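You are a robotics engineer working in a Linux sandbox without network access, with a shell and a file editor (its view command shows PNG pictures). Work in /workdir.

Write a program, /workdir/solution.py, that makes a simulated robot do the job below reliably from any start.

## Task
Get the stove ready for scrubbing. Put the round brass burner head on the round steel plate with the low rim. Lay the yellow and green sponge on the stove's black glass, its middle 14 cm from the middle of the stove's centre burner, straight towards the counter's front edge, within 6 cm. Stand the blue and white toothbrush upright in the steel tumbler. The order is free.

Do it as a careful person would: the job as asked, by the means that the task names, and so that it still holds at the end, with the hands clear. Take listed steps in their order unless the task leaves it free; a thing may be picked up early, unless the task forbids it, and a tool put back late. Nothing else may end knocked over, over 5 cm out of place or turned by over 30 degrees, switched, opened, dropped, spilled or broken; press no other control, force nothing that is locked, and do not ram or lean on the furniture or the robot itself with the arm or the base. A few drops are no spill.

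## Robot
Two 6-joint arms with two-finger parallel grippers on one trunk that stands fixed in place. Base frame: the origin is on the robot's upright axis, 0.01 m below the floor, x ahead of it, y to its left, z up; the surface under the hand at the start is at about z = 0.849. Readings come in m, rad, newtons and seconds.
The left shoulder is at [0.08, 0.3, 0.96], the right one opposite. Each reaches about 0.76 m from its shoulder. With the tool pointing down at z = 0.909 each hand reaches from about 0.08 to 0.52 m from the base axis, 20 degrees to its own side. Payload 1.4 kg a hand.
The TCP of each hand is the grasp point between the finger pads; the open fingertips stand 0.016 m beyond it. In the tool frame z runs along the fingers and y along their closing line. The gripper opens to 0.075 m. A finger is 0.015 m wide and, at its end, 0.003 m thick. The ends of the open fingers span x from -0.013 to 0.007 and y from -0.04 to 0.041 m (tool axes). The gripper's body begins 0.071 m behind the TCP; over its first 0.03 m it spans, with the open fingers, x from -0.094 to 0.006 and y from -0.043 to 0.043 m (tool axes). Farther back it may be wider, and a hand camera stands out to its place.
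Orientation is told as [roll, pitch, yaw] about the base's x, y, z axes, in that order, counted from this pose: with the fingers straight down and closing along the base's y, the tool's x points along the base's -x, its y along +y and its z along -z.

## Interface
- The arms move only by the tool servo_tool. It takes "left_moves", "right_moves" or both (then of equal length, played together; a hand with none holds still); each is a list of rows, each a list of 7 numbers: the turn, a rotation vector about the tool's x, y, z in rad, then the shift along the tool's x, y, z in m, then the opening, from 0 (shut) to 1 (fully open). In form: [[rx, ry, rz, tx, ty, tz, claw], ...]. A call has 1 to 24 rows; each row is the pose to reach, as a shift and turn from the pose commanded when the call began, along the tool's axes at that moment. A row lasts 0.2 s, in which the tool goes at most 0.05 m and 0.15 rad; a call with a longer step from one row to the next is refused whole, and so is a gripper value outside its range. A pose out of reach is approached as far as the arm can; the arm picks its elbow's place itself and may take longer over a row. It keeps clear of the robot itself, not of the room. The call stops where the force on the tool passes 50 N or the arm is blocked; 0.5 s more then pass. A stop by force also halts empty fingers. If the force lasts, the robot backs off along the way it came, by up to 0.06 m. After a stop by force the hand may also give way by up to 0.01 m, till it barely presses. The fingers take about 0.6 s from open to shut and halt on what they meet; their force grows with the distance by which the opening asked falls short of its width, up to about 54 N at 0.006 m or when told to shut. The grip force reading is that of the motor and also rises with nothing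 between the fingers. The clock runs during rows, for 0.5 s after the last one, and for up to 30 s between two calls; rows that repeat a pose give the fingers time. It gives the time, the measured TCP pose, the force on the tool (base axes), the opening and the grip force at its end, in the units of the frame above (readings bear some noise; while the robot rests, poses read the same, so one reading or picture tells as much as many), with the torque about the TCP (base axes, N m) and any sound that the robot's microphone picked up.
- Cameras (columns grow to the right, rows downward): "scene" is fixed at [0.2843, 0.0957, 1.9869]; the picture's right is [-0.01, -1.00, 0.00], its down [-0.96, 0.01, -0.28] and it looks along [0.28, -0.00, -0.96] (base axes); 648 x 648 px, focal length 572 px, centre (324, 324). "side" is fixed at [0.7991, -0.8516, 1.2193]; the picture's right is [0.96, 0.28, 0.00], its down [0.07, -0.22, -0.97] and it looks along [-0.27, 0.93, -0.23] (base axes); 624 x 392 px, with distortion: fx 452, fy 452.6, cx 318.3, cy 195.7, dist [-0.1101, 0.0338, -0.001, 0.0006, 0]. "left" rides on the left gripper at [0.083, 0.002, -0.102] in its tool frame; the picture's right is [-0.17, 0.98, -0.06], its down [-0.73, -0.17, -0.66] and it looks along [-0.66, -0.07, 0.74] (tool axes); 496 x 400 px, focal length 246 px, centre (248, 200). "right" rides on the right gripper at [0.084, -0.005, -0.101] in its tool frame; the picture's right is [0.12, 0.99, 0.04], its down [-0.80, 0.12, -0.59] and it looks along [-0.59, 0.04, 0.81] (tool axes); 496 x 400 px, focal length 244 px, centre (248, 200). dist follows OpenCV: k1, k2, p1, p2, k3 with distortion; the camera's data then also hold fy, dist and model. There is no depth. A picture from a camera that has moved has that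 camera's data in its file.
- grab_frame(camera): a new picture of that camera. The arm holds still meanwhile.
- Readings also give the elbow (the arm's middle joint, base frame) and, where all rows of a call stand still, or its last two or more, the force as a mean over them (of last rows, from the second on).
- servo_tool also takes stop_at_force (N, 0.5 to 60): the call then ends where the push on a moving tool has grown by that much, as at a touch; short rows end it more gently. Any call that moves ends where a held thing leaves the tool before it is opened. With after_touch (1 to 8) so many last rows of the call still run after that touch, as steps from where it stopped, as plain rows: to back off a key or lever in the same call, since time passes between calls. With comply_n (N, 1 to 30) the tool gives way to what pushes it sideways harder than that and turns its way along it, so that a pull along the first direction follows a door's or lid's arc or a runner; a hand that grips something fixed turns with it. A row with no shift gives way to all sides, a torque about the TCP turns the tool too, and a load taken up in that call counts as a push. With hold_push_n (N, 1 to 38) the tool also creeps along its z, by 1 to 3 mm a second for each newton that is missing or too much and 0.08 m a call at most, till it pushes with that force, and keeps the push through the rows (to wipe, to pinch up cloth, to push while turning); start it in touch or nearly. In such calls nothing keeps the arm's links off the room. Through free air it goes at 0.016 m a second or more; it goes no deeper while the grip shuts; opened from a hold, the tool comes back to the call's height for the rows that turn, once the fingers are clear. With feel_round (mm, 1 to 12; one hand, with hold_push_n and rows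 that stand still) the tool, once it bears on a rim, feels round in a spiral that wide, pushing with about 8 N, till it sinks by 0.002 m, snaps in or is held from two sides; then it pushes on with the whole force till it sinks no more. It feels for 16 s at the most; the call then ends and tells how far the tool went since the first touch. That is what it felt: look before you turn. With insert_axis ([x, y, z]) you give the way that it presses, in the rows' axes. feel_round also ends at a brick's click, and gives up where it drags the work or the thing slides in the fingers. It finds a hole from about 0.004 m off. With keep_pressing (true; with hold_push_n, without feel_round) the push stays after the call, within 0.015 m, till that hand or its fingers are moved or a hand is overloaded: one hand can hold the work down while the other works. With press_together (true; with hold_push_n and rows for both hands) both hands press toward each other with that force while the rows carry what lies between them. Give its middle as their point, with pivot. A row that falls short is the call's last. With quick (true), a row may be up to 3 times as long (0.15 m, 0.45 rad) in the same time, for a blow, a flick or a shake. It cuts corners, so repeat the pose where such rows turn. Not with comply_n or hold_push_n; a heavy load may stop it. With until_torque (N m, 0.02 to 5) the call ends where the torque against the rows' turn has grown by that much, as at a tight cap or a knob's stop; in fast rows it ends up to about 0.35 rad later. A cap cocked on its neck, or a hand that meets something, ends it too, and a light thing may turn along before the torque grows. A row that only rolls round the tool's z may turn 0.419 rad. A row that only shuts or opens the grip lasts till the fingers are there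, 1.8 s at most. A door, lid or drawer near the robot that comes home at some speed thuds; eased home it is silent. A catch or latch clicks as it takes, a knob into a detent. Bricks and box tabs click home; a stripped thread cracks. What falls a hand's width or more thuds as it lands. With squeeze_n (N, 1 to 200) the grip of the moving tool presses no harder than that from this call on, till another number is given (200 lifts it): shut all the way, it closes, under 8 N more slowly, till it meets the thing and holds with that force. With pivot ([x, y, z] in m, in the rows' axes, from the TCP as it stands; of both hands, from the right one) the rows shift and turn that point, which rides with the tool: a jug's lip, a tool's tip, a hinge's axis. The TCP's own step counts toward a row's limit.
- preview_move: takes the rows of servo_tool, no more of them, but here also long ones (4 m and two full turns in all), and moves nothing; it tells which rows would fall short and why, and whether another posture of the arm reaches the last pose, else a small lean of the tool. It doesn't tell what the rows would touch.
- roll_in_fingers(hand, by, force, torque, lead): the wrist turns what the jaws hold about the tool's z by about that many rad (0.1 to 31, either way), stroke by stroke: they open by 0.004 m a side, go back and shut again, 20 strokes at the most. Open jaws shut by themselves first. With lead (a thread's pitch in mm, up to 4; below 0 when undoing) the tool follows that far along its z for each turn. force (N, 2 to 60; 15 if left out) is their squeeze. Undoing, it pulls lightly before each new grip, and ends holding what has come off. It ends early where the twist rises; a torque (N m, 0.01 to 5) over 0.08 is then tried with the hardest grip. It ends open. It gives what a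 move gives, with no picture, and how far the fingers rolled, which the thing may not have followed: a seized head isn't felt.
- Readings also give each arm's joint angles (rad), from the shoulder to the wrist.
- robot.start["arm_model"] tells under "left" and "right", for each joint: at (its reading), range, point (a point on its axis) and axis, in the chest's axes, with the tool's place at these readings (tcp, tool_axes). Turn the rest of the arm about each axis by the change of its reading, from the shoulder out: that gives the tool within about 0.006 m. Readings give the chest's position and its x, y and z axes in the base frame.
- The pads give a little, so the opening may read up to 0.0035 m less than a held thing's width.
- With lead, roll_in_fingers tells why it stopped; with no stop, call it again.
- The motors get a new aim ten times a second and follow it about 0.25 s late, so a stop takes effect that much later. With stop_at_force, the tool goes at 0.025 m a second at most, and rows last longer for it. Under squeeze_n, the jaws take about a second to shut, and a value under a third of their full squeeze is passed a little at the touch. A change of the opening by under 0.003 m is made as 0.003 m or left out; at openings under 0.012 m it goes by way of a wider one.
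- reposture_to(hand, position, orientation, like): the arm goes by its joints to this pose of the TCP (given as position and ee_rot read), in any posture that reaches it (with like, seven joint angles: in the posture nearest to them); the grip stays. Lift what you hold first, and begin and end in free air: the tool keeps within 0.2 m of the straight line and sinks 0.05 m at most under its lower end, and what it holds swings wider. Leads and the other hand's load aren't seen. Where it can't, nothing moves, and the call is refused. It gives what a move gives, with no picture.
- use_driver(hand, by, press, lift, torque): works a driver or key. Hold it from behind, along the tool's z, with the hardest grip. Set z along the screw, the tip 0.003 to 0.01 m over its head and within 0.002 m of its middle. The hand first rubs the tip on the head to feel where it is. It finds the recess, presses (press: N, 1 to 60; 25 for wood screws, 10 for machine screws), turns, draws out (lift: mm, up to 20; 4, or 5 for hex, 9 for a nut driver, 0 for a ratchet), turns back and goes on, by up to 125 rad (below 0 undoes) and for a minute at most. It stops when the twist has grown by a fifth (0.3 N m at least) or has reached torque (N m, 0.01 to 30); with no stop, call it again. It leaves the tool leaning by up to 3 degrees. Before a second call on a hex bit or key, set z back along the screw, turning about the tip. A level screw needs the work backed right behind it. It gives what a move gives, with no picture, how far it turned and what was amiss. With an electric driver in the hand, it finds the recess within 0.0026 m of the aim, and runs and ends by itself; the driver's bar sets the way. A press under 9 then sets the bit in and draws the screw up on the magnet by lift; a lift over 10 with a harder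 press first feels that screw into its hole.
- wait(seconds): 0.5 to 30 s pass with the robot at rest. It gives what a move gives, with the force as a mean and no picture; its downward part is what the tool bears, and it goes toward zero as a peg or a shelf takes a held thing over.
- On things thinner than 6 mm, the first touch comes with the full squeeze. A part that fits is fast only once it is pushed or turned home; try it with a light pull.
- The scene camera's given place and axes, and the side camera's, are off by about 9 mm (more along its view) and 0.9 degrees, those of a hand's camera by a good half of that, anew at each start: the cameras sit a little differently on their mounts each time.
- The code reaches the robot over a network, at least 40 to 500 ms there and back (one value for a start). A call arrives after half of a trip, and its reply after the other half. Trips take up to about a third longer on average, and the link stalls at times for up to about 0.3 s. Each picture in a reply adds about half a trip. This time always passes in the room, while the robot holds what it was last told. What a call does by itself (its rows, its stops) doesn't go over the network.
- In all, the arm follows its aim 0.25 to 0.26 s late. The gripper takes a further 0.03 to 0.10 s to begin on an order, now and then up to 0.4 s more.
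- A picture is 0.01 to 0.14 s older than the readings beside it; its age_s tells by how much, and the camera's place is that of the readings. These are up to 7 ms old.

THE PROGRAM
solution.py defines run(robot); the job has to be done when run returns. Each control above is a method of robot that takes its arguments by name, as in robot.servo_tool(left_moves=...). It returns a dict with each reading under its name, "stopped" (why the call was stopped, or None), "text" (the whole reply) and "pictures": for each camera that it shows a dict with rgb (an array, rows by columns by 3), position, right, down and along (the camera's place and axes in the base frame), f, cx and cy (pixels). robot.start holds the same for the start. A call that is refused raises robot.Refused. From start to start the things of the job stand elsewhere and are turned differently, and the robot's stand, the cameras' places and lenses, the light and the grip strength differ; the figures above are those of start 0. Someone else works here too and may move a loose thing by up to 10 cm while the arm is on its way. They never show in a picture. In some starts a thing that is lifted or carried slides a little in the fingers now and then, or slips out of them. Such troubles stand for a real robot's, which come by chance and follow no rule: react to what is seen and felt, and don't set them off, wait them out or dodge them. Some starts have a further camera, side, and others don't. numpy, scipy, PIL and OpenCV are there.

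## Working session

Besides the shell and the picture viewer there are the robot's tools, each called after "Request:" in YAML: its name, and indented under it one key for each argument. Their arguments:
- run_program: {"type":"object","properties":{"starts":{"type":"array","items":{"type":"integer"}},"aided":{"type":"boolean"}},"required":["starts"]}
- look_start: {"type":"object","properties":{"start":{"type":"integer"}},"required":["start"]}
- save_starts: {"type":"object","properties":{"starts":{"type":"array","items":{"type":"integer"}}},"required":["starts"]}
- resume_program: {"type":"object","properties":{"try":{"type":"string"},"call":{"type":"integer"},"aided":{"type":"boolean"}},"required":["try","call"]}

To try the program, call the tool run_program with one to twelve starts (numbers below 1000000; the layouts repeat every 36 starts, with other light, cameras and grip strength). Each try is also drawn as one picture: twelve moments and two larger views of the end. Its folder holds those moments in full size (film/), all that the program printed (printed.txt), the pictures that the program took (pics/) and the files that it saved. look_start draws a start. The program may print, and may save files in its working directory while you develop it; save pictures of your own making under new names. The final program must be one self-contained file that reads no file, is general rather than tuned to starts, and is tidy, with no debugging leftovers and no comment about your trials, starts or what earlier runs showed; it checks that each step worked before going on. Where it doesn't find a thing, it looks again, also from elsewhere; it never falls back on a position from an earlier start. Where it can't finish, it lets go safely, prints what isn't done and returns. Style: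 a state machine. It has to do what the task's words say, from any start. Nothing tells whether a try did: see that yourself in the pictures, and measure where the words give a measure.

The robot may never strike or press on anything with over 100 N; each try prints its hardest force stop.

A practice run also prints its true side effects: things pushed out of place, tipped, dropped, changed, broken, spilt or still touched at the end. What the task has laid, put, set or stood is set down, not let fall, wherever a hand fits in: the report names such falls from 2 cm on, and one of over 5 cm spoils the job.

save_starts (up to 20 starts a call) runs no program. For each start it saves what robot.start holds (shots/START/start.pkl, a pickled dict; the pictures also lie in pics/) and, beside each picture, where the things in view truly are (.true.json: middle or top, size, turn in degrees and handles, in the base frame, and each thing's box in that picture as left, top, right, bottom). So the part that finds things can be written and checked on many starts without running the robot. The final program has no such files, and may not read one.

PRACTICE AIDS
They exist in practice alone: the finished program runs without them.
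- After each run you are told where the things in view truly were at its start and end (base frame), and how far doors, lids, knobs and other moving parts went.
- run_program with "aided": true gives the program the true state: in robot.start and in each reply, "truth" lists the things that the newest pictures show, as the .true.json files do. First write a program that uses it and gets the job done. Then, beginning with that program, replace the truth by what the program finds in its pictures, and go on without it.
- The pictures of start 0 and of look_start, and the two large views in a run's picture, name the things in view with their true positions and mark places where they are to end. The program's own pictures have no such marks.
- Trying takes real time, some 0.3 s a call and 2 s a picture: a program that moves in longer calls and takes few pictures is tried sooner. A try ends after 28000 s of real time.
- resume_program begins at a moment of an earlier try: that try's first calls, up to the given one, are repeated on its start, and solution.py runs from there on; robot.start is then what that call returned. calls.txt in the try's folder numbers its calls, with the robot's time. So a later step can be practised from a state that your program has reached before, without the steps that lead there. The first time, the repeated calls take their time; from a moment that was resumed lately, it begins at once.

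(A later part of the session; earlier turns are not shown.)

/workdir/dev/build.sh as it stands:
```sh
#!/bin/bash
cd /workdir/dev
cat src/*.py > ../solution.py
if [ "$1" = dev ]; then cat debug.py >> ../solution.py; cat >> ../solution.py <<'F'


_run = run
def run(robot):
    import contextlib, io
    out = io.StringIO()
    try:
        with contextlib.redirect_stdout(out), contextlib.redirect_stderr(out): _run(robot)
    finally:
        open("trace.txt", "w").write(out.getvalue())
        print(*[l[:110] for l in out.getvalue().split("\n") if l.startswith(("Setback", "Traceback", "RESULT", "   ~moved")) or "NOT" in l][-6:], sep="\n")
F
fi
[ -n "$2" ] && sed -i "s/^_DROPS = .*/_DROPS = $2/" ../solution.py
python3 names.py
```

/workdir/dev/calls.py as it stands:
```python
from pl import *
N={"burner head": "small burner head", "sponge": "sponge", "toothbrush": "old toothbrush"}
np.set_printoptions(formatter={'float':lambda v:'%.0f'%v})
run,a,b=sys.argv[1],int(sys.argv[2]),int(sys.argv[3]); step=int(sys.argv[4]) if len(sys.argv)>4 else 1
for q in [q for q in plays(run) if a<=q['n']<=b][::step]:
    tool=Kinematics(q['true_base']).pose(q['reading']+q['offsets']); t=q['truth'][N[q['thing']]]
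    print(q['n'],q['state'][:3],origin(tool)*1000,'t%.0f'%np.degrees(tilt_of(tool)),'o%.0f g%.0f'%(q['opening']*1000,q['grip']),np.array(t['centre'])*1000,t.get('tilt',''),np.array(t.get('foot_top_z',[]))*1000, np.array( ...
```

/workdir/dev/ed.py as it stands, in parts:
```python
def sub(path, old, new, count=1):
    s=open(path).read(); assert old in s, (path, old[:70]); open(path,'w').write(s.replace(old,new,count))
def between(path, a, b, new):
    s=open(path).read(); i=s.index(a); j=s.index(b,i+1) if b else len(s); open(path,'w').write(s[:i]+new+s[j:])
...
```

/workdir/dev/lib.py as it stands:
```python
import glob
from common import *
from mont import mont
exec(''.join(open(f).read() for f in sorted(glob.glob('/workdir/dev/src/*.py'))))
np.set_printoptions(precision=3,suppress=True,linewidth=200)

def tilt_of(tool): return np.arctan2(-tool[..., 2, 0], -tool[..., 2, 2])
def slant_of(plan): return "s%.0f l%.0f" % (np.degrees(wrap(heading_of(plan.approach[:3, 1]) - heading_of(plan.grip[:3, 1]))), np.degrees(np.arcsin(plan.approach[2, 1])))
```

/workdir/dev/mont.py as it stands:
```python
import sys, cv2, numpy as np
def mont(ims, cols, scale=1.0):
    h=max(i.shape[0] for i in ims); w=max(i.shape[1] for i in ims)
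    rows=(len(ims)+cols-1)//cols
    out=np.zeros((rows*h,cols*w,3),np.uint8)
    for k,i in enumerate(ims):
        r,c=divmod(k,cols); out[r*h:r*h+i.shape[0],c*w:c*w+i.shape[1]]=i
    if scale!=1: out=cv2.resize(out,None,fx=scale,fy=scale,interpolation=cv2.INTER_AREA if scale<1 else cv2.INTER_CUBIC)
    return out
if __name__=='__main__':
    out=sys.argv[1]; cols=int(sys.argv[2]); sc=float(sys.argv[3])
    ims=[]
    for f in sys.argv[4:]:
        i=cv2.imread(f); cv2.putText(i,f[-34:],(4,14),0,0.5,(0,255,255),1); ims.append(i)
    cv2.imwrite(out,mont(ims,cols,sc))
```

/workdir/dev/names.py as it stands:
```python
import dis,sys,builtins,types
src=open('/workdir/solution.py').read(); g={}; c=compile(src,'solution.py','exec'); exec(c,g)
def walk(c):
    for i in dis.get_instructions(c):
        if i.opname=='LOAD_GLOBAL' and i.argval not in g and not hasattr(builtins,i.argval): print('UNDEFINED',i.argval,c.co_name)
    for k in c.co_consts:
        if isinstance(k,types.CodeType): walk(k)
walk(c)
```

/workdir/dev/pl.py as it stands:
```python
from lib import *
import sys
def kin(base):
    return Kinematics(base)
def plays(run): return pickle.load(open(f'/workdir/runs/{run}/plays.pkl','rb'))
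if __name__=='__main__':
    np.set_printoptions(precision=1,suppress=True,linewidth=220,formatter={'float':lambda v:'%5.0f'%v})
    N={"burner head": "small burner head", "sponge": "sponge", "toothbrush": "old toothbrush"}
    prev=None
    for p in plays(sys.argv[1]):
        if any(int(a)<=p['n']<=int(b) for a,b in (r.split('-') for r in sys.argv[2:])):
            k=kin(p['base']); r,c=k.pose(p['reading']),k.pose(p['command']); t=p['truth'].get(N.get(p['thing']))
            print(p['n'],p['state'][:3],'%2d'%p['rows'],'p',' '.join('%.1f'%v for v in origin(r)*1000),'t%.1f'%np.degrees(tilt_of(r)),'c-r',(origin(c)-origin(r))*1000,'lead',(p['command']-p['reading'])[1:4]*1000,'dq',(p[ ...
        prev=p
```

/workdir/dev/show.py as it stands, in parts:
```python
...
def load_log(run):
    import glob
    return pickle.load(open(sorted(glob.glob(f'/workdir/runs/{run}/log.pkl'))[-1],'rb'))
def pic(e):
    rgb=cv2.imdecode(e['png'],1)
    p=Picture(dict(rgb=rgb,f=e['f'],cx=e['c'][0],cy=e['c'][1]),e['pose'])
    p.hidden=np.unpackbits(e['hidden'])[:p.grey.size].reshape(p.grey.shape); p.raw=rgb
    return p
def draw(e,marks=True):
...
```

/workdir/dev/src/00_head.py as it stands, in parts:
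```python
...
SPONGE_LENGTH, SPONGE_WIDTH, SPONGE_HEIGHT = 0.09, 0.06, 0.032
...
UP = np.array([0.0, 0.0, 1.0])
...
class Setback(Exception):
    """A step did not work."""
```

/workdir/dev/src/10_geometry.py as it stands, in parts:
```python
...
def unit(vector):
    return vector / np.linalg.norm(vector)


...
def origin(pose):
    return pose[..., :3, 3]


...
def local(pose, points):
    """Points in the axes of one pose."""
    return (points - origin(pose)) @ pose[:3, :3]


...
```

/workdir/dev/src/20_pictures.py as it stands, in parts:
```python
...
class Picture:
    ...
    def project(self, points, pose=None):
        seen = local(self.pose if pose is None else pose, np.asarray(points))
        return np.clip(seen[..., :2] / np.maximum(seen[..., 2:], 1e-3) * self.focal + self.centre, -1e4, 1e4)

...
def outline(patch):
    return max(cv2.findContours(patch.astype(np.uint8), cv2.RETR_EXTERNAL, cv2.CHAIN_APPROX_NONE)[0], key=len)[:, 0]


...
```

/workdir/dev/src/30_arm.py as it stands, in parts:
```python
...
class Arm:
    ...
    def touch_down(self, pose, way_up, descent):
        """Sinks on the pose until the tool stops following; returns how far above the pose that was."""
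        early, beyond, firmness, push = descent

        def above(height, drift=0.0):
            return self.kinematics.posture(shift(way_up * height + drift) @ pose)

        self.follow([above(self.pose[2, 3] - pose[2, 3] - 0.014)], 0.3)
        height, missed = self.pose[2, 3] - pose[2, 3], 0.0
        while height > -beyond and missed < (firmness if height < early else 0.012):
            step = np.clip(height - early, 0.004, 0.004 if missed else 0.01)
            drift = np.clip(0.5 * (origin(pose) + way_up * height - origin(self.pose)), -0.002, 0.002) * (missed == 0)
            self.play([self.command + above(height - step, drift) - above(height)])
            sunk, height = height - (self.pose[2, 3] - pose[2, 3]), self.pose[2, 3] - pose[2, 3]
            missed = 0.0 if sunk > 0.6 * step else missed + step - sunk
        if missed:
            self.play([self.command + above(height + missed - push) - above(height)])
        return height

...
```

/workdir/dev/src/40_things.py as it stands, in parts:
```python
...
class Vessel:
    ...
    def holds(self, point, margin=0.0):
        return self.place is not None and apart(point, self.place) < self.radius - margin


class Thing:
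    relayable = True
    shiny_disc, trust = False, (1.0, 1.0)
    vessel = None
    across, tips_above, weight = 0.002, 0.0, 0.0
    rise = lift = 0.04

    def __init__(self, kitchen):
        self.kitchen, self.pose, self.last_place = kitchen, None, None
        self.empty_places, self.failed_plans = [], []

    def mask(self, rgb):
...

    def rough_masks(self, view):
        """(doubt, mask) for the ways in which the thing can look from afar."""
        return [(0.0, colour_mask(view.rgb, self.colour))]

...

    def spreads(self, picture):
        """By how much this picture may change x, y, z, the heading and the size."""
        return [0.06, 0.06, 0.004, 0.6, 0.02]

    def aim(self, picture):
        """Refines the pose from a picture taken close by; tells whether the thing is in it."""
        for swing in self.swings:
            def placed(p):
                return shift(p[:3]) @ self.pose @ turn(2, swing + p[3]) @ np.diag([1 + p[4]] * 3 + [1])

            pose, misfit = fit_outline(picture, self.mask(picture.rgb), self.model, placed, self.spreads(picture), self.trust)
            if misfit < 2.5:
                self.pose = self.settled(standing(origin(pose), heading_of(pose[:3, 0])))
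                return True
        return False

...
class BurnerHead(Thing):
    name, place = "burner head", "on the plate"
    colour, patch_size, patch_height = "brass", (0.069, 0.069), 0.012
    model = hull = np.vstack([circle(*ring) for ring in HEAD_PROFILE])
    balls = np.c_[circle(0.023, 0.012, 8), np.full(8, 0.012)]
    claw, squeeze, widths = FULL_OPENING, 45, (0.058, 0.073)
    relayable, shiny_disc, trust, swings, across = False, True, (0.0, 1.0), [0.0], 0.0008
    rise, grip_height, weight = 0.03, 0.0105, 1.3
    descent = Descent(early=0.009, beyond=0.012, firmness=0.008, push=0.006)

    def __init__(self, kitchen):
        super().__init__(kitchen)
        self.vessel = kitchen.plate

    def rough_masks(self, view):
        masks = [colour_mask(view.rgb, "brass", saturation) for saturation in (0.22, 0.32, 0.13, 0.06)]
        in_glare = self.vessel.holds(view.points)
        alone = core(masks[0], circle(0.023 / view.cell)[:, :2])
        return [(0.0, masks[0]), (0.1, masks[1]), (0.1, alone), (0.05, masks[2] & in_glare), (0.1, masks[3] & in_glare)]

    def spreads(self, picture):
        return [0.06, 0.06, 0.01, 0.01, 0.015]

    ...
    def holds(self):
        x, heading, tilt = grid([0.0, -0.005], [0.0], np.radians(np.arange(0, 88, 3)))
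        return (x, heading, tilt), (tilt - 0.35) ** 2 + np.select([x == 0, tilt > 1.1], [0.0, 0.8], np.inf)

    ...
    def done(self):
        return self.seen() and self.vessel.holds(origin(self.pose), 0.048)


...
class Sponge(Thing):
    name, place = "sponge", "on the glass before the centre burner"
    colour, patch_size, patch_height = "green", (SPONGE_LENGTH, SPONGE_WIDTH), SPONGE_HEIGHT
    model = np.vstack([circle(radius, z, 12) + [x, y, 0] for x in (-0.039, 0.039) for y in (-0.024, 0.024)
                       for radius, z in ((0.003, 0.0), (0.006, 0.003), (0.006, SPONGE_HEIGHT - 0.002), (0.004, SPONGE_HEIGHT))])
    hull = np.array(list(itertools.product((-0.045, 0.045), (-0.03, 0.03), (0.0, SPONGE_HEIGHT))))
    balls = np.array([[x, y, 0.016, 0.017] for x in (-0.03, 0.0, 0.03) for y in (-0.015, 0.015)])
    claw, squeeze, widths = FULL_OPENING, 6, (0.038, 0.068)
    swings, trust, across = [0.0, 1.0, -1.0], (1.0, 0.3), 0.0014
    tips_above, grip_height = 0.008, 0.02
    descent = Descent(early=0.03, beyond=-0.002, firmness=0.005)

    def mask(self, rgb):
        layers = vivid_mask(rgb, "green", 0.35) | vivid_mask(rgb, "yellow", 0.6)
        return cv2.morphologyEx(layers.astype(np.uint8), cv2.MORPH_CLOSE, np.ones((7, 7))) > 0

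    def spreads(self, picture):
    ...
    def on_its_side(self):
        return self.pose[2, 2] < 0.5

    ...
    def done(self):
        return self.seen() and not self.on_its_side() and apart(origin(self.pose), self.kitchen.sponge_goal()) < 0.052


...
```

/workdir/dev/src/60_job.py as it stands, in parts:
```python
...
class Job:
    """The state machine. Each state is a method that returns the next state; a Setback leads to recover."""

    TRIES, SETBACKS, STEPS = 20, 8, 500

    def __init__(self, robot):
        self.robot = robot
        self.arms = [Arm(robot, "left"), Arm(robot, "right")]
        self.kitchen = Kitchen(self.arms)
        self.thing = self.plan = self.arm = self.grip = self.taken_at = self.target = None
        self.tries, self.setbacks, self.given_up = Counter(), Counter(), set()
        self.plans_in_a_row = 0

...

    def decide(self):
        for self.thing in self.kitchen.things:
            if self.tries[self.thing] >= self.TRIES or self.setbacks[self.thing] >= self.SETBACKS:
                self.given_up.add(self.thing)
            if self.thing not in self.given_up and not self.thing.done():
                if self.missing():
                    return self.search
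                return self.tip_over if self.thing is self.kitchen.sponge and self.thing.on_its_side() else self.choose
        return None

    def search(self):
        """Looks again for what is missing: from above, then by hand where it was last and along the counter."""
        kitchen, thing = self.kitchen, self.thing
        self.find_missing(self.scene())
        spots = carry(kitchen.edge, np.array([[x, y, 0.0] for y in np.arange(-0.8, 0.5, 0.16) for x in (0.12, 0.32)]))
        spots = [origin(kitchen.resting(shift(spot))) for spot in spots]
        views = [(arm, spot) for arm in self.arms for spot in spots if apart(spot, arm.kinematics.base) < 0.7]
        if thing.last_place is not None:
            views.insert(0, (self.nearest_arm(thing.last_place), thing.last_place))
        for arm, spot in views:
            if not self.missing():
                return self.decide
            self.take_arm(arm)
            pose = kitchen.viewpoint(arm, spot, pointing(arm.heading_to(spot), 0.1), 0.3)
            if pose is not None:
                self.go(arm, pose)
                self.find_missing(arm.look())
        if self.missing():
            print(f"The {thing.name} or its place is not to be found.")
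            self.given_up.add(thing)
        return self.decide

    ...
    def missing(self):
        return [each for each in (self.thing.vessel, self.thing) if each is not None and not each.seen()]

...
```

```bash
cd /workdir/dev; grep -n "Setback\|moved\|^ *plan\|NOT" ../runs/020_start0/trace.txt | cut -c1-170 | head -50; echo; grep -n "Setback\|moved\|^ *plan\|NOT\|found" ../runs/020_start4/trace.txt | cut -c1-170 | head -30
```

```text
6:   plan burner head ('cost 3.21', 'left', 'tilt 72', 'x -0.004', 'q', array([-6., 65., 40.,  3.,  0.,  0.]), 'skew 0 lean 0', 'stop', None)
12:   plan burner head ('cost 2.55', 'left', 'tilt 69', 'x -0.004', 'q', array([-7., 61., 44.,  6., -0., -0.]), 'skew 0 lean 0', 'stop', None)
25:Setback: test drop of the burner head
30:   plan burner head ('cost 1.68', 'left', 'tilt 33', 'x -0.004', 'q', array([-33.,  55.,  52.,  48., -22., -39.]), 'skew 40 lean 0', 'stop', None)
36:   plan burner head ('cost 1.55', 'left', 'tilt 30', 'x -0.004', 'q', array([-32.,  52.,  54.,  52., -20., -40.]), 'skew 40 lean 0', 'stop', None)
42:   plan burner head ('cost 0.00', 'left', 'tilt 24', 'x -0.003', 'q', array([-30.,  46.,  59.,  51.,  -0.,  -0.]), 'skew 0 lean 0', 'stop', None)
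48:   plan burner head ('cost 1.58', 'left', 'tilt 30', 'x -0.004', 'q', array([-32.,  52.,  54.,  52., -20., -40.]), 'skew 40 lean 0', 'stop', None)
59:Setback: the fingers missed the burner head
64:   plan burner head ('cost 2.59', 'left', 'tilt 42', 'x -0.005', 'q', array([-34.,  48.,  68.,  32., -29., -38.]), 'skew 40 lean 0', 'stop', None)
70:   plan burner head ('cost 2.15', 'left', 'tilt 42', 'x -0.005', 'q', array([-34.,  43.,  74.,  31., -29., -38.]), 'skew 40 lean 0', 'stop', None)
76:   plan burner head ('cost 1.62', 'left', 'tilt 24', 'x -0.003', 'q', array([-27.,  48.,  56.,  51.,  -0.,  -0.]), 'skew 0 lean 0', 'stop', None)
82:   plan burner head ('cost 2.47', 'left', 'tilt 42', 'x -0.005', 'q', array([-34.,  42.,  75.,  31., -29., -38.]), 'skew 40 lean 0', 'stop', None)
97:Setback: the fingers missed the burner head
102:   plan burner head ('cost 4.80', 'left', 'tilt 42', 'x -0.005', 'q', array([-33.,  51.,  62.,  34., -29., -38.]), 'skew 40 lean 0', 'stop', None)
108:   plan burner head ('cost 3.69', 'left', 'tilt 42', 'x -0.005', 'q', array([-33.,  46.,  68.,  34., -29., -38.]), 'skew 40 lean 0', 'stop', None)
123:Setback: the fingers missed the burner head
128:   plan burner head ('cost 5.24', 'left', 'tilt 42', 'x -0.005', 'q', array([-32.,  53.,  60.,  36., -29., -38.]), 'skew 40 lean 0', 'stop', None)
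134:   plan burner head ('cost 4.03', 'left', 'tilt 42', 'x -0.005', 'q', array([-32.,  47.,  67.,  35., -29., -38.]), 'skew 40 lean 0', 'stop', None)
157:   plan sponge ('cost 2.62', 'left', 'tilt 45', 'x -0.028', 'q', array([-15.,  12., 127.,  -1., -17., -18.]), 'skew 0 lean 0', 'stop', None)
170:Setback: test drop of the sponge
175:   plan sponge ('cost 2.12', 'left', 'tilt 60', 'x -0.027', 'q', array([ -9.,  58.,  40.,  23., -14., -15.]), 'skew 0 lean -6', 'stop', None)
187:Setback: the fingers don't get down beside the sponge
192:   plan sponge ('cost 2.20', 'left', 'tilt 60', 'x -0.027', 'q', array([ -9.,  57.,  41.,  22., -13., -14.]), 'skew 0 lean -6', 'stop', None)
204:Setback: the fingers don't get down beside the sponge
209:   plan sponge ('cost 3.08', 'left', 'tilt 60', 'x -0.027', 'q', array([ -9.,  58.,  40.,  23., -14., -15.]), 'skew 0 lean -6', 'stop', None)
221:Setback: the fingers don't get down beside the sponge
226:   plan sponge ('cost 3.53', 'left', 'tilt 60', 'x -0.027', 'q', array([-7., 56., 43., 21., -3., -2.]), 'skew -14 lean 0', 'stop', None)
247:   plan toothbrush ('cost 1.08', 'right', 'tilt -0', 'x 0.035', 'q', array([-4., 49., 63., 69., -0., 34.]), 'skew -11 lean 0', 'stop', None)
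253:   plan toothbrush ('cost 0.86', 'right', 'tilt -0', 'x 0.035', 'q', array([-5., 42., 73., 65., -0., 37.]), 'skew -11 lean 0', 'stop', None)
268:Setback: test drop of the toothbrush
273:   plan toothbrush ('cost 4.57', 'right', 'tilt 38', 'x 0.007', 'q', array([  1.,  17., 118.,   7.,   4.,   5.]), 'skew 0 lean 0', 'stop', array([ 468.3, -304.2,  861
297:   plan toothbrush ('cost 0.60', 'right', 'tilt -0', 'x 0.035', 'q', array([-12.,  33.,  88.,  59.,  -0.,  75.]), 'skew 0 lean 0', 'stop', None)

4:   found plate [24.5  3.8] tumbler [24.9  4.6] | burner err [24.   7.5  7. ] | sponge err [24.1  5.1  7.5] | toothb err [-16.9  64.2   7.5] yaw -179
6:   plan burner head ('cost 2.75', 'left', 'tilt 69', 'x -0.004', 'q', array([-3., 61., 44.,  5.,  0.,  0.]), 'skew 0 lean 0', 'stop', None)
10:   found plate [ 1.3 -3.8] tumbler [ 2.7 -4.5] | burner err [ 1.1  0.5 -2.7] | sponge err [-0.5 -2.8 -2.2] | toothb err [ 2.9 -5.7 -2.2] yaw 1
12:   plan burner head ('cost 2.75', 'left', 'tilt 66', 'x -0.004', 'q', array([-4., 61., 46.,  7., -0., -0.]), 'skew 0 lean 0', 'stop', None)
27:Setback: test drop of the burner head
30:   found plate [ 1.3 -3.8] tumbler [ 2.7 -4.5] | burner None | sponge err [-0.1 -2.7 -2.2] | toothb err [ 2.9 -5.7 -2.2] yaw 1
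32:   found plate [ 1.3 -3.8] tumbler [ 2.7 -4.5] | burner None | sponge err [-0.1 -2.7 -2.2] | toothb err [ 2.9 -5.7 -2.2] yaw 1
33:   found plate [ 1.3 -3.8] tumbler [ 2.7 -4.5] | burner None | sponge err [-0.1 -2.7 -2.2] | toothb err [ 2.9 -5.7 -2.2] yaw 1
34:   found plate [ 1.3 -3.8] tumbler [ 2.7 -4.5] | burner None | sponge err [-0.1 -2.7 -2.2] | toothb err [ 2.9 -5.7 -2.2] yaw 1
35:   found plate [ 1.3 -3.8] tumbler [ 2.7 -4.5] | burner None | sponge err [-0.1 -2.7 -2.2] | toothb err [ 2.9 -5.7 -2.2] yaw 1
36:   found plate [ 1.3 -3.8] tumbler [ 2.7 -4.5] | burner None | sponge err [-0.1 -2.7 -2.2] | toothb err [ 2.9 -5.7 -2.2] yaw 1
37:   found plate [ 1.3 -3.8] tumbler [ 2.7 -4.5] | burner None | sponge err [-0.1 -2.7 -2.2] | toothb err [ 2.9 -5.7 -2.2] yaw 1
38:   found plate [ 1.3 -3.8] tumbler [ 2.7 -4.5] | burner None | sponge err [-0.1 -2.7 -2.2] | toothb err [ 2.9 -5.7 -2.2] yaw 1
39:   found plate [ 1.3 -3.8] tumbler [ 2.7 -4.5] | burner None | sponge err [-0.1 -2.7 -2.2] | toothb err [ 2.9 -5.7 -2.2] yaw 1
40:   found plate [ 1.3 -3.8] tumbler [ 2.7 -4.5] | burner None | sponge err [-0.1 -2.7 -2.2] | toothb err [ 2.9 -5.7 -2.2] yaw 1
41:   found plate [ 1.3 -3.8] tumbler [ 2.7 -4.5] | burner None | sponge err [-0.1 -2.7 -2.2] | toothb err [ 2.9 -5.7 -2.2] yaw 1
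42:   found plate [ 1.3 -3.8] tumbler [ 2.7 -4.5] | burner None | sponge err [-0.1 -2.7 -2.2] | toothb err [ 2.9 -5.7 -2.2] yaw 1
44:   found plate [ 1.3 -3.8] tumbler [ 2.7 -4.5] | burner None | sponge err [-0.1 -2.7 -2.2] | toothb err [ 2.9 -5.7 -2.2] yaw 1
45:   found plate [ 1.3 -3.8] tumbler [ 2.7 -4.5] | burner None | sponge err [-0.1 -2.7 -2.2] | toothb err [ 2.9 -5.7 -2.2] yaw 1
46:   ~moved steel tumbler [0.619, -0.318, 0.879] [0.595, -0.41, 0.879] call 100
47:   found plate [ 1.3 -3.8] tumbler [26.7 87.5] | burner None | sponge err [-0.1 -2.7 -2.2] | toothb err [ 2.9 -5.7 -2.2] yaw 1
48:   found plate [ 1.3 -3.8] tumbler [26.7 87.5] | burner None | sponge err [-0.1 -2.7 -2.2] | toothb err [ 2.9 -5.7 -2.2] yaw 1
49:   found plate [ 1.3 -3.8] tumbler [26.7 87.5] | burner None | sponge err [-0.1 -2.7 -2.2] | toothb err [ 2.9 -5.7 -2.2] yaw 1
50:   found plate [ 1.3 -3.8] tumbler [26.7 87.5] | burner None | sponge err [-0.1 -2.7 -2.2] | toothb err [ 2.9 -5.7 -2.2] yaw 1
51:   found plate [ 1.3 -3.8] tumbler [26.7 87.5] | burner None | sponge err [-0.1 -2.7 -2.2] | toothb err [ 2.9 -5.7 -2.2] yaw 1
52:   found plate [ 1.3 -3.8] tumbler [26.7 87.5] | burner err [-110.2  -38.6  -16.2] tilt 137/0 | sponge err [-0.1 -2.7 -2.2] | toothb err [ 2.9 -5.7 -2.2] yaw 1
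54:   plan burner head None
57:   found plate [ 1.3 -3.8] tumbler [ 4.7 -2.5] | burner None | sponge err [-0.  -2.7 -2.2] | toothb err [-40.1  54.5  -2.2] yaw -179
59:   found plate [ 1.3 -3.8] tumbler [ 4.7 -2.5] | burner None | sponge err [-0.  -2.7 -2.2] | toothb err [-40.1  54.5  -2.2] yaw -179
60:   found plate [ 1.3 -3.8] tumbler [ 4.7 -2.5] | burner None | sponge err [-0.  -2.7 -2.2] | toothb err [-40.1  54.5  -2.2] yaw -179
```

```bash
cd /workdir/dev; cat tr.sh; cat debug.py | head -118
```

```text
#!/bin/bash
# tr.sh RUN from_call to_call
awk -v a=${2:-0} -v b=${3:-99999} '/^[A-Z_]+ \[call/{n=$3+0} n>=a&&n<=b' /workdir/runs/$1/trace.txt | sed 's/  */ /g; s/ cpu [0-9]*//; s/array//; s/\[ /[/g; s/'"'"'//g; s/\.,/,/g' | grep -v "follow.*False" | awk '/^[A-Z_]+ \[call/{printf "\n%s %s:",substr($1,1,5),$3; next}{printf "%s;",substr($0,1,'${W:-170}')}'; echo


# ---- development wrapper (not part of the final program) ----
import pickle, time, traceback
np.set_printoptions(precision=1, suppress=True, linewidth=220)
_T, _LOG, _S = {}, [], {"state": "", "n": 0, "t": 0}
_N = {"burner head": "small burner head", "sponge": "sponge", "toothbrush": "old toothbrush"}
_MID = {"burner head": 0.012, "sponge": 0.0165, "toothbrush": 0.0085}


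def tilt_of(tool):
    return np.arctan2(-tool[..., 2, 0], -tool[..., 2, 2])


def slant_of(plan):
    return "skew %.0f lean %.0f" % (np.degrees(wrap(heading_of(plan.approach[:3, 1]) - heading_of(plan.grip[:3, 1]))), np.degrees(np.arcsin(plan.approach[2, 1])))


class _Robot:
    def __init__(self, robot):
        self._r, self.start, self.Refused = robot, robot.start, robot.Refused
        self._truth(robot.start)

    def _truth(self, r):
        t = r.get("truth") or []
        for x in (t if isinstance(t, list) else t["things"]):
            old = _T.get(x["name"])
            if old and x["name"] in ("steel plate", "steel tumbler", *_N.values()) and np.linalg.norm(np.subtract(old["centre"], x["centre"])) > 0.004 and _S["state"] not in ("grasp", "transport", "set_down"):
                print("   ~moved", x["name"], old["centre"], x["centre"], "call", _S["n"])
            _T[x["name"]] = x

    def __getattr__(self, name):
        def call(**kw):
            r = getattr(self._r, name)(**kw)
            _S["n"] += 1; _S["t"] = r.get("t", _S["t"])
            self._truth(r)
            extra = [l for l in r["text"].split("\n") if l.split(":")[0] not in self.start and "allow a turn" not in l and l != "taken" and "mean force" not in l]
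            if extra or r["stopped"]: print("   !call", _S["n"], name, r["stopped"], extra)
            if _S.get("trace") and name == "servo_tool":
                h = "left" if "left_moves" in kw else "right"
                _S["trace"].append("%.1f/%.0f" % (r[h + "_position"][2] * 1000, r[h + "_contact_force"][2]))
            return r
        return call


def _wrap(cls, name, after=None, before=None):
    f = getattr(cls, name) if cls else globals()[name]
    def g(*a, **k):
        if before: before(*a, **k)
        r = f(*a, **k)
        if after:
            try: after(r, *a, **k)
            except Exception: traceback.print_exc()
        return r
    g.__name__ = name
    if cls: setattr(cls, name, g)
    else: globals()[name] = g


def _err(thing, pose=None):
    pose = thing.pose if pose is None else pose
    if pose is None: return "None"
    p = origin(pose @ shift(UP * _MID[thing.name])); t = _T.get(_N[thing.name])
    if t is None: return "at %s h%.0f" % (p * 1000, np.degrees(heading_of(pose[:3, 0])))
    s = "err %s" % ((p - t["centre"]) * 1000)
    if thing.name == "toothbrush": s += " yaw %.0f" % np.degrees(wrap(heading_of(pose[:3, 0]) - np.radians(t["yaw"])))
    if t.get("tilt"): s += " tilt %s/%.0f" % (t["tilt"], np.degrees(np.arccos(np.clip(pose[2, 2], -1, 1))))
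    return s


def _verr(p, n):
    return None if p is None else ((p - (_T[n]["centre"] if n in _T else 0))[:2] * 1000)


def _state(n):
    def before(job):
        _S["state"] = n; print("%s [call %d t %.0f cpu %.0f]" % (n.upper(), _S["n"], _S["t"], time.process_time()))
    return before


def _keep(p, cam, tool=None):
    job = _S["job"]
    _LOG.append(dict(n=_S["n"], state=_S["state"], cam=cam, pose=p.pose, tool=tool, thing=job.thing and job.thing.name, believed=job.thing and job.thing.pose, grip=job.grip,
                     hidden=np.packbits(p.hidden), truth=dict(_T), counter=job.kitchen.counter, tumbler=job.kitchen.tumbler.place, stove=job.kitchen.stove, edge=job.kitchen.edge, plate=job.kitchen.plate.place,
                     png=cv2.imencode(".png", _S["shot"]["rgb"])[1], f=p.focal, c=p.centre + .5))


for _n in ("raise_hands", "map_room", "survey", "search", "choose", "approach", "align", "grasp", "transport", "set_down", "recover", "tip_over", "let_go", "withdraw", "calibrate_arm"):
    if hasattr(Job, _n): _wrap(Job, _n, before=_state(_n))
_wrap(Picture, "__init__", before=lambda p, shot, pose: _S.update(shot=shot))
_wrap(Arm, "look", lambda p, a: _keep(p, a.hand, a.pose))
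_wrap(Job, "scene", lambda p, j: _keep(p, "scene"))
_found = lambda r, j, *a, **k: print("   found plate", _verr(j.kitchen.plate.place, "steel plate"), "tumbler", _verr(j.kitchen.tumbler.place, "steel tumbler"), *["| %s %s" % (t.name[:6], "DONE " * bool(t.done()) + _err(t)) for t in j.kitchen.things])
_wrap(Job, "survey", _found); _wrap(Job, "find_missing", _found)
_wrap(None, "speckle_ties", lambda r, *a: _S.update(ties=len(r)))
_wrap(Vessel, "follow", lambda r, v, p: print("   follow %.3f" % v.radius, r, _S["discs"]))
_wrap(Vessel, "sight", lambda r, v, p: print("   sight", r, _verr(v.place, "steel tumbler"), _S["discs"]))
_wrap(Job, "anchor", lambda r, j, p: np.any(d := j.arm.kinematics.base - j.arm.kinematics_with(j.arm.offsets).base) and print("   anchor", d * 1000))
_wrap(Toothbrush, "handle_shows", lambda r, *a: print("   handle shows", r))
_wrap(Job, "take_arm", lambda r, j, a: _S["state"] != "search" and print("   calib", a.hand, np.degrees(a.offsets), "mount", (origin(a.mount) - origin(a.told_mount)) * 1000, "counter %.4f" % j.kitchen.counter, _T.get("gas stove", {}).get("foot_top_z"), "ties", _S.get("ties"),
      "stove", _verr(origin(j.kitchen.stove @ shift([-.034, 0, 0])), "gas stove"), "goal", j.kitchen.sponge_goal() * 1000, "edge %.1f" % np.degrees(heading_of(j.kitchen.edge[:3, 0]))))
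_wrap(None, "speckle_matches", lambda r, p, *a: print("   matches", len(r), "of", len(p), "pictures"))
_wrap(None, "fit_outline", lambda r, *a, **k: _S.update(fit=r[0], misfit=r[1], scale=np.nan if r[0] is None else np.linalg.norm(r[0][:3, 0])))
_wrap(Thing, "aim", lambda r, t, p: print("   aim", r, "misfit %.2f scale %.3f" % (_S["misfit"], _S["scale"]), _err(t)))
_wrap(Toothbrush, "shifted", lambda r, t, p, tool, grip: print("   shifted", r, "misfit %.2f" % _S["misfit"], "assumed", _err(t, tool @ inverse(grip)), "| swing %.0f" % np.degrees(rotation_of(inverse(tool) @ _S["fit"] @ grip)[1]), "slide", origin(inverse(tool) @ _S["fit"] @ grip) * 1000))
_wrap(Arm, "shut", lambda r, a, s: print("   shut", _S["n"] - _S["n0"], "%.4f" % a.opening, a.reply[a.hand + "_grip_force"]), lambda *a: _S.update(n0=_S["n"]))
_wrap(Kitchen, "plan", lambda r, k, t, *f: print("   plan", t.name, r and ("cost %.2f" % r.cost, r.arm.hand, "tilt %.0f" % np.degrees(tilt_of(r.grip)), "x %.3f" % r.grip[0, 3], "q", np.degrees(r.arm.kinematics.posture(t.facing(r.arm) @ r.approach)).round(), slant_of(r), "stop", None if r.stopover is None else origin(r.stopover) * 1000)))
_wrap(Job, "over_target", lambda _, j: (r := j.target) is not None and _S["state"] == "transport" and print("   target", origin(r) * 1000, "tilt %.0f" % np.degrees(tilt_of(r)), "q", np.degrees(j.arm.kinematics.posture(r)).round(), "room %.3f" % j.kitchen.clearance(j.arm, j.arm.kinematics.posture(r), j.thing.claw, j.thing, None, True)))
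_wrap(None, "bright_discs", lambda r, *a: _S.update(discs=["%.2f" % d[0] for d in r[:2]]))
_wrap(Arm, "settle", lambda r, a, pose, *x: print("   settle", _S["n"] - _S["n0"], "miss", origin(inverse(a.pose) @ pose) * 1000), lambda *a: _S.update(n0=_S["n"]))
_wrap(Arm, "touch_down", lambda r, a, pose, *x: (print("   touch %.1f" % (r * 1000), "miss", origin(inverse(a.pose) @ pose) * 1000, *_S["trace"]), _S.update(trace=None)), lambda *a: _S.update(trace=["z:"]))


_PLAYS = []
_wrap(Arm, "play", lambda r, a, c, **k: _PLAYS.append(dict(n=_S["n"], t=_S["t"], state=_S["state"], hand=a.hand, base=a.nominal.base, true_base=a.kinematics.base, offsets=a.offsets, rows=len(c), command=a.command, reading=a.reading, opening=a.opening,
      force=a.reply[a.hand + "_contact_force"], grip=a.reply[a.hand + "_grip_force"], held=_S["job"].grip is not None, thing=_S["job"].thing and _S["job"].thing.name, truth={n: _T.get(n) for n in (*_N.values(), "steel tumbler")})))
```

```bash
cd /workdir/dev; cat show.py | head -40; python3 show.py 020_start4 list | tr '\n' ' ' | cut -c1-700; echo; python3 show.py 020_start0 list | tr '\n' ' ' | cut -c1-900;  W=110 ./tr.sh 020_start0 240 290 | cut -c1-600
```

```text
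"""show.py run sel out [cols scale]: montage of logged pictures with believed model (magenta) and true centre (cyan). sel: comma list of call numbers or state/thing filter"""
from lib import *
import pickle,sys
from mont import mont
N={"burner head": "small burner head", "sponge": "sponge", "toothbrush": "old toothbrush"}
C={"burner head":BurnerHead,"sponge":Sponge,"toothbrush":Toothbrush}
def load_log(run):
    import glob
    return pickle.load(open(sorted(glob.glob(f'/workdir/runs/{run}/log.pkl'))[-1],'rb'))
def pic(e):
    rgb=cv2.imdecode(e['png'],1)
    p=Picture(dict(rgb=rgb,f=e['f'],cx=e['c'][0],cy=e['c'][1]),e['pose'])
    p.hidden=np.unpackbits(e['hidden'])[:p.grey.size].reshape(p.grey.shape); p.raw=rgb
    return p
def draw(e,marks=True):
    p=pic(e); im=p.raw.copy()
    if marks:
        cs,_=cv2.findContours(p.hidden,cv2.RETR_LIST,cv2.CHAIN_APPROX_NONE); cv2.drawContours(im,cs,-1,(255,128,0),1)
        if e['thing'] and e['cam']!='scene':
            pose=e['believed'] if e['grip'] is None else e['tool']@inverse(e['grip'])
            if pose is not None:
                cv2.polylines(im,[cv2.convexHull(p.project(carry(pose,C[e['thing']].model)).astype(np.int32))],True,(255,0,255),1)
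    cv2.putText(im,'%d %s'%(e['n'],e['state']),(4,16),0,.55,(255,255,0),1)
    return im
if __name__=='__main__':
    L=load_log(sys.argv[1]); sel=sys.argv[2].split(',')
    if sel==['list']:
        print([(e['n'],e['state'][:5],e['cam'][0]) for e in L]); sys.exit()
    es=[e for e in L if str(e['n']) in sel]
    m=mont([draw(e,len(sys.argv)<6)[...,::-1] for e in es],int(sys.argv[3]) if len(sys.argv)>3 else 3,float(sys.argv[4]) if len(sys.argv)>4 else 1)
    cv2.imwrite('/workdir/dev/m1.png',m)
[(5, 'map_r', 's'), (8, 'surve', 's'), (9, 'choos', 's'), (12, 'choos', 'l'), (14, 'choos', 'l'), (16, 'choos', 'l'), (18, 'choos', 'l'), (20, 'choos', 'l'), (22, 'choos', 'l'), (24, 'choos', 'l'), (26, 'choos', 'l'), (28, 'surve', 's'), (31, 'appro', 'l'), (32, 'appro', 's'), (35, 'align', 'l'), (39, 'align', 'l'), (55, 'surve', 's'), (56, 'searc', 's'), (58, 'searc', 'l'), (60, 'searc', 'l'), (62, 'searc', 'l'), (64, 'searc', 'l'), (66, 'searc', 'l'), (68, 'searc', 'l'), (70, 'searc', 'l'), (72, 'searc', 'l'), (74, 'searc', 'l'), (76, 'searc', 'l'), (78, 'searc', 's'), (81, 'searc', 'r'), (83, 'searc', 'r'), (85, 'searc', 'r'), (87, 'searc', 'r'), (89, 'searc', 'r'), (91, 'searc', 'r'), (9

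[(5, 'map_r', 's'), (8, 'surve', 's'), (9, 'choos', 's'), (12, 'choos', 'l'), (14, 'choos', 'l'), (16, 'choos', 'l'), (18, 'choos', 'l'), (20, 'choos', 'l'), (22, 'choos', 'l'), (24, 'choos', 'l'), (26, 'choos', 'l'), (28, 'surve', 's'), (32, 'appro', 'l'), (33, 'appro', 's'), (36, 'align', 'l'), (55, 'surve', 's'), (59, 'appro', 'l'), (60, 'appro', 's'), (63, 'appro', 'l'), (64, 'appro', 's'), (67, 'appro', 'l'), (68, 'appro', 's'), (71, 'appro', 'l'), (72, 'appro', 's'), (75, 'align', 'l'), (90, 'surve', 's'), (94, 'appro', 'l'), (95, 'appro', 's'), (98, 'appro', 'l'), (99, 'appro', 's'), (102, 'appro', 'l'), (103, 'appro', 's'), (106, 'appro', 'l'), (107, 'appro', 's'), (111, 'align', 'l'), (114, 'align', 'l'), (117, 'align', 'l'), (137, 'surve', 's'), (141, 'appro', 'l'), (142, 'appro', 's'), (145, 'appro', 'l'), (146, 'appro', 's'), (150, 'align', 'l'), (154, 'align', 'l'), (156, 'a

SURVE 241: found plate [2. -6.9] tumbler [6.5 -9.4] | burner DONE err [3.9 -6.1 -4.7] | sponge err [4.7 0.6 -4.2] | toot;
CHOOS 244: plan sponge (cost 2.12, left, tilt 60, x -0.027, q, ([-9, 58, 40, 23, -14, -15.]), skew 0 lean -6, stop, None;
APPRO 244: aim True misfit 0.24 scale 1.065 err [4.2 -1.7 -3.3];
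ALIGN 249: settle 0 miss [1.1 -0.6 0.8]; aim True misfit 0.22 scale 1.055 err [2.6 1.1 -1.3]; settle 1 miss [1. 1.2 -2.5]; aim True misfit 0.16 scale 1.051 err [1.4 1.2 -0.2];
GRASP 254: touch 16.9 miss [13.1 0.4 14.5] z: 982.3/1 987.1/-3 988.9/-2;Setback: the fingers dont get down beside the sponge;
RECOV 257:
SURVE 258: found plate [2. -6.9] tumbler [6.5 -9.4] | burner DONE err [3.9 -6.1 -4.7] | sponge err [3.8 0.5 -4.2] | toot;
CHOOS 261: plan sponge (cost 2.20, left, tilt 60, x -0.027, q, ([-9, 57, 41, 22, -13, -14.]), skew 0 lean -6, stop, None;
APPRO 261: aim True misfit 0.24 scale 1.057 err [3.4 -2.1 -3.5];
ALIGN 266: settle 1 miss [1.3 -0.2 -0.1]; aim True misfit 0.24 scale 1.052 err [2. 1. -1.1]; settle 1 miss [-0.6 0.6 -3.1]; aim True misfit 0.16 scale 1.045 err [1. 0.8 -0.1];
GRASP 272: touch 17.2 miss [14.9 0.8 14.4] z: 985.6/1 985.1/-2 987.5/0 990.4/-2;Setback: the fingers dont get down beside the sponge;
RECOV 276:
SURVE 277: found plate [2. -6.9] tumbler [6.5 -9.4] | burner DONE err [3.9 -6.1 -4.7] | sponge err [4.6 0.7 -4.2] | toot;
CHOOS 280: plan sponge (cost 3.08, left, tilt 60, x -0.027, q, ([-9, 58, 40, 23, -14, -15.]), skew 0 lean -6, stop, None;
APPRO 280: aim True misfit 0.28 scale 1.066 err [4.2 -1.8 -3.1];
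ALIGN 285: settle 0 miss [1.3 0.5 1. ]; aim True misfit 0.22 scale 1.056 err [2.6 1.1 -0.8]; settle 4 miss [2.6 0.1 1.7]; aim True misfit 0.24 scale 1.051 err [1.7 -0.9 -0.2];
```

```bash
cd /workdir/dev; python3 - <<'E'
from show import *
ims=[]
for run,ns in (('020_start4',(55,58)),('020_start0',(55,59,75))):
    for e in load_log(run):
        if e['n'] in ns:
            im=draw(e)[...,::-1]
            if e['cam']=='scene':
                c=pic(e).project(np.array(e['truth']['small burner head']['centre'])).astype(int)
                im=cv2.resize(im[c[1]-50:c[1]+50,c[0]-62:c[0]+62],(496,400),interpolation=cv2.INTER_CUBIC)
            ims.append(im)
e=[e for e in load_log('020_start0') if e['n']==254][0]; ims.append(draw(e)[...,::-1])
cv2.imwrite('m1.png',mont(ims,3,0.7))
E
python3 calls.py 020_start0 253 258
```

```text
253 ali [726 227 1009] t61 o75 g0 [758 230 966]  [] 
255 gra [725 227 982] t59 o75 g0 [758 230 966]  [] 
256 gra [727 227 987] t60 o75 g0 [758 230 966]  [] 
257 gra [726 227 989] t59 o75 g0 [758 230 966]  [] 
258 rec [715 229 1023] t59 o75 g0 [758 230 966]  [] 
```

View /workdir/dev/m1.png

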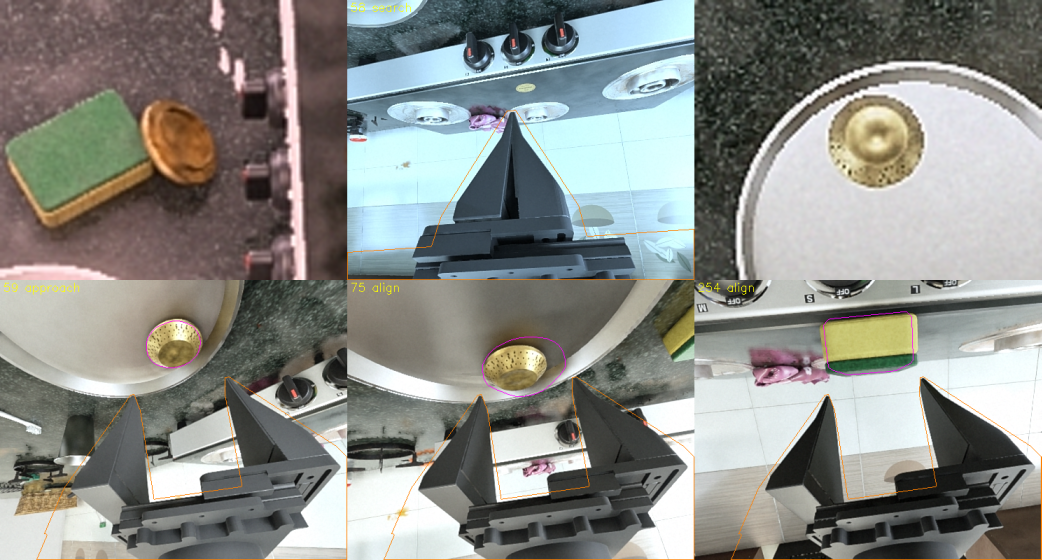

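```bash
cd /workdir/dev; python3 - <<'E'
from ed import *
sub(T,'self.vessel.holds(origin(self.pose), 0.048)','self.vessel.holds(origin(self.pose), 0.036)')
sub(A,'''            missed = 0.0 if sunk > 0.6 * step else missed + step - sunk
''','''            missed = 0.0 if sunk > 0.6 * step else missed + (step - sunk if sunk > -0.001 else 0.3 * step)
''')
sub(J,'TRIES, SETBACKS, STEPS = 20, 8, 500','TRIES, SETBACKS, STEPS = 20, 9, 600')
sub(J,'self.tries, self.setbacks, self.given_up = Counter(), Counter(), set()','self.tries, self.setbacks = Counter(), Counter()')
between(J,'    def decide(self):','    def search(self):','''    def decide(self):
        """Takes up the first thing that isn't done. After every third setback a thing waits for the others."""
        waiting = [thing for thing in self.kitchen.things
                   if not thing.done() and self.tries[thing] < self.TRIES and self.setbacks[thing] < self.SETBACKS]
        if not waiting:
            return None
        self.thing = min(waiting, key=lambda thing: self.setbacks[thing] // 3)
        if self.missing():
            return self.search
        return self.tip_over if self.thing is self.kitchen.sponge and self.thing.on_its_side() else self.choose

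''')
sub(J,'''            print(f"The {thing.name} or its place is not to be found.")
            self.given_up.add(thing)
''','''            self.setbacks[thing] += 2
            raise Setback(f"the {thing.name} or its place is not to be found")
''')
sub(T,'''    shiny_disc, trust = False, (1.0, 1.0)
''','''    shiny_disc = False
''')
sub(T,'''    def spreads(self, picture):
        """By how much this picture may change x, y, z, the heading and the size."""
        return [0.06, 0.06, 0.004, 0.6, 0.02]
''','''    def credit(self, picture):
        """By how much this picture may change x, y, z, the heading and the size, and the trust in its outline."""
        return [0.06, 0.06, 0.004, 0.6, 0.02], (1.0, 1.0)
''')
sub(T,'placed, self.spreads(picture), self.trust)','placed, *self.credit(picture))')
sub(T,'relayable, shiny_disc, trust, swings, across = False, True, (0.0, 1.0), [0.0], 0.0008','relayable, shiny_disc, swings, across = False, True, [0.0], 0.0008')
sub(T,'''    def spreads(self, picture):
        return [0.06, 0.06, 0.01, 0.01, 0.015]
''','''    def credit(self, picture):
        return [0.06, 0.06, 0.01, 0.01, 0.015], (0.0, 1.0)
''')
sub(T,'swings, trust, across = [0.0, 1.0, -1.0], (1.0, 0.3), 0.0014','swings, across = [0.0, 1.0, -1.0], 0.0014')
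between(T,'''    def spreads(self, picture):
        """A view''','''    def rough_masks(self, view):
        head =''','''    def credit(self, picture):
        """A view that skims the sponge's top tells little but how far to the side it lies."""
        if unit(local(self.pose, origin(picture.pose)) - UP * SPONGE_HEIGHT)[2] < 0.5:
            return [0.002, 0.002, 0.002, 0.008, 0.03], (0.1, 0.1)
        return [0.06, 0.06, 0.004, 0.6, 0.02], (1.0, 0.3)

''')
E
cat ed.py; ./build.sh dev; grep -n "given_up\|def decide\|def search\|def rough_masks" src/*; awk 'length>120{n++} END{print n}' src/*.py; pip list 2>/dev/null | grep -i "black\|flake\|ruff\|yapf\|pep8\|lint"
```

```text
def sub(path, old, new, count=1):
    s=open(path).read(); assert old in s, (path, old[:70]); open(path,'w').write(s.replace(old,new,count))
def between(path, a, b, new):
    s=open(path).read(); i=s.index(a); j=s.index(b,i+1) if b else len(s); open(path,'w').write(s[:i]+new+s[j:])
H,G,P,A,T,K,J=['/workdir/dev/src/'+n for n in '00_head.py 10_geometry.py 20_pictures.py 30_arm.py 40_things.py 50_kitchen.py 60_job.py'.split()]
D='/workdir/dev/debug.py'
src/40_things.py:71:    def rough_masks(self, view):
src/40_things.py:165:    def rough_masks(self, view):
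src/40_things.py:201:    def rough_masks(self, view):
src/40_things.py:228:    def rough_masks(self, view):
src/60_job.py:68:    def decide(self):
src/60_job.py:79:    def search(self):
43
```

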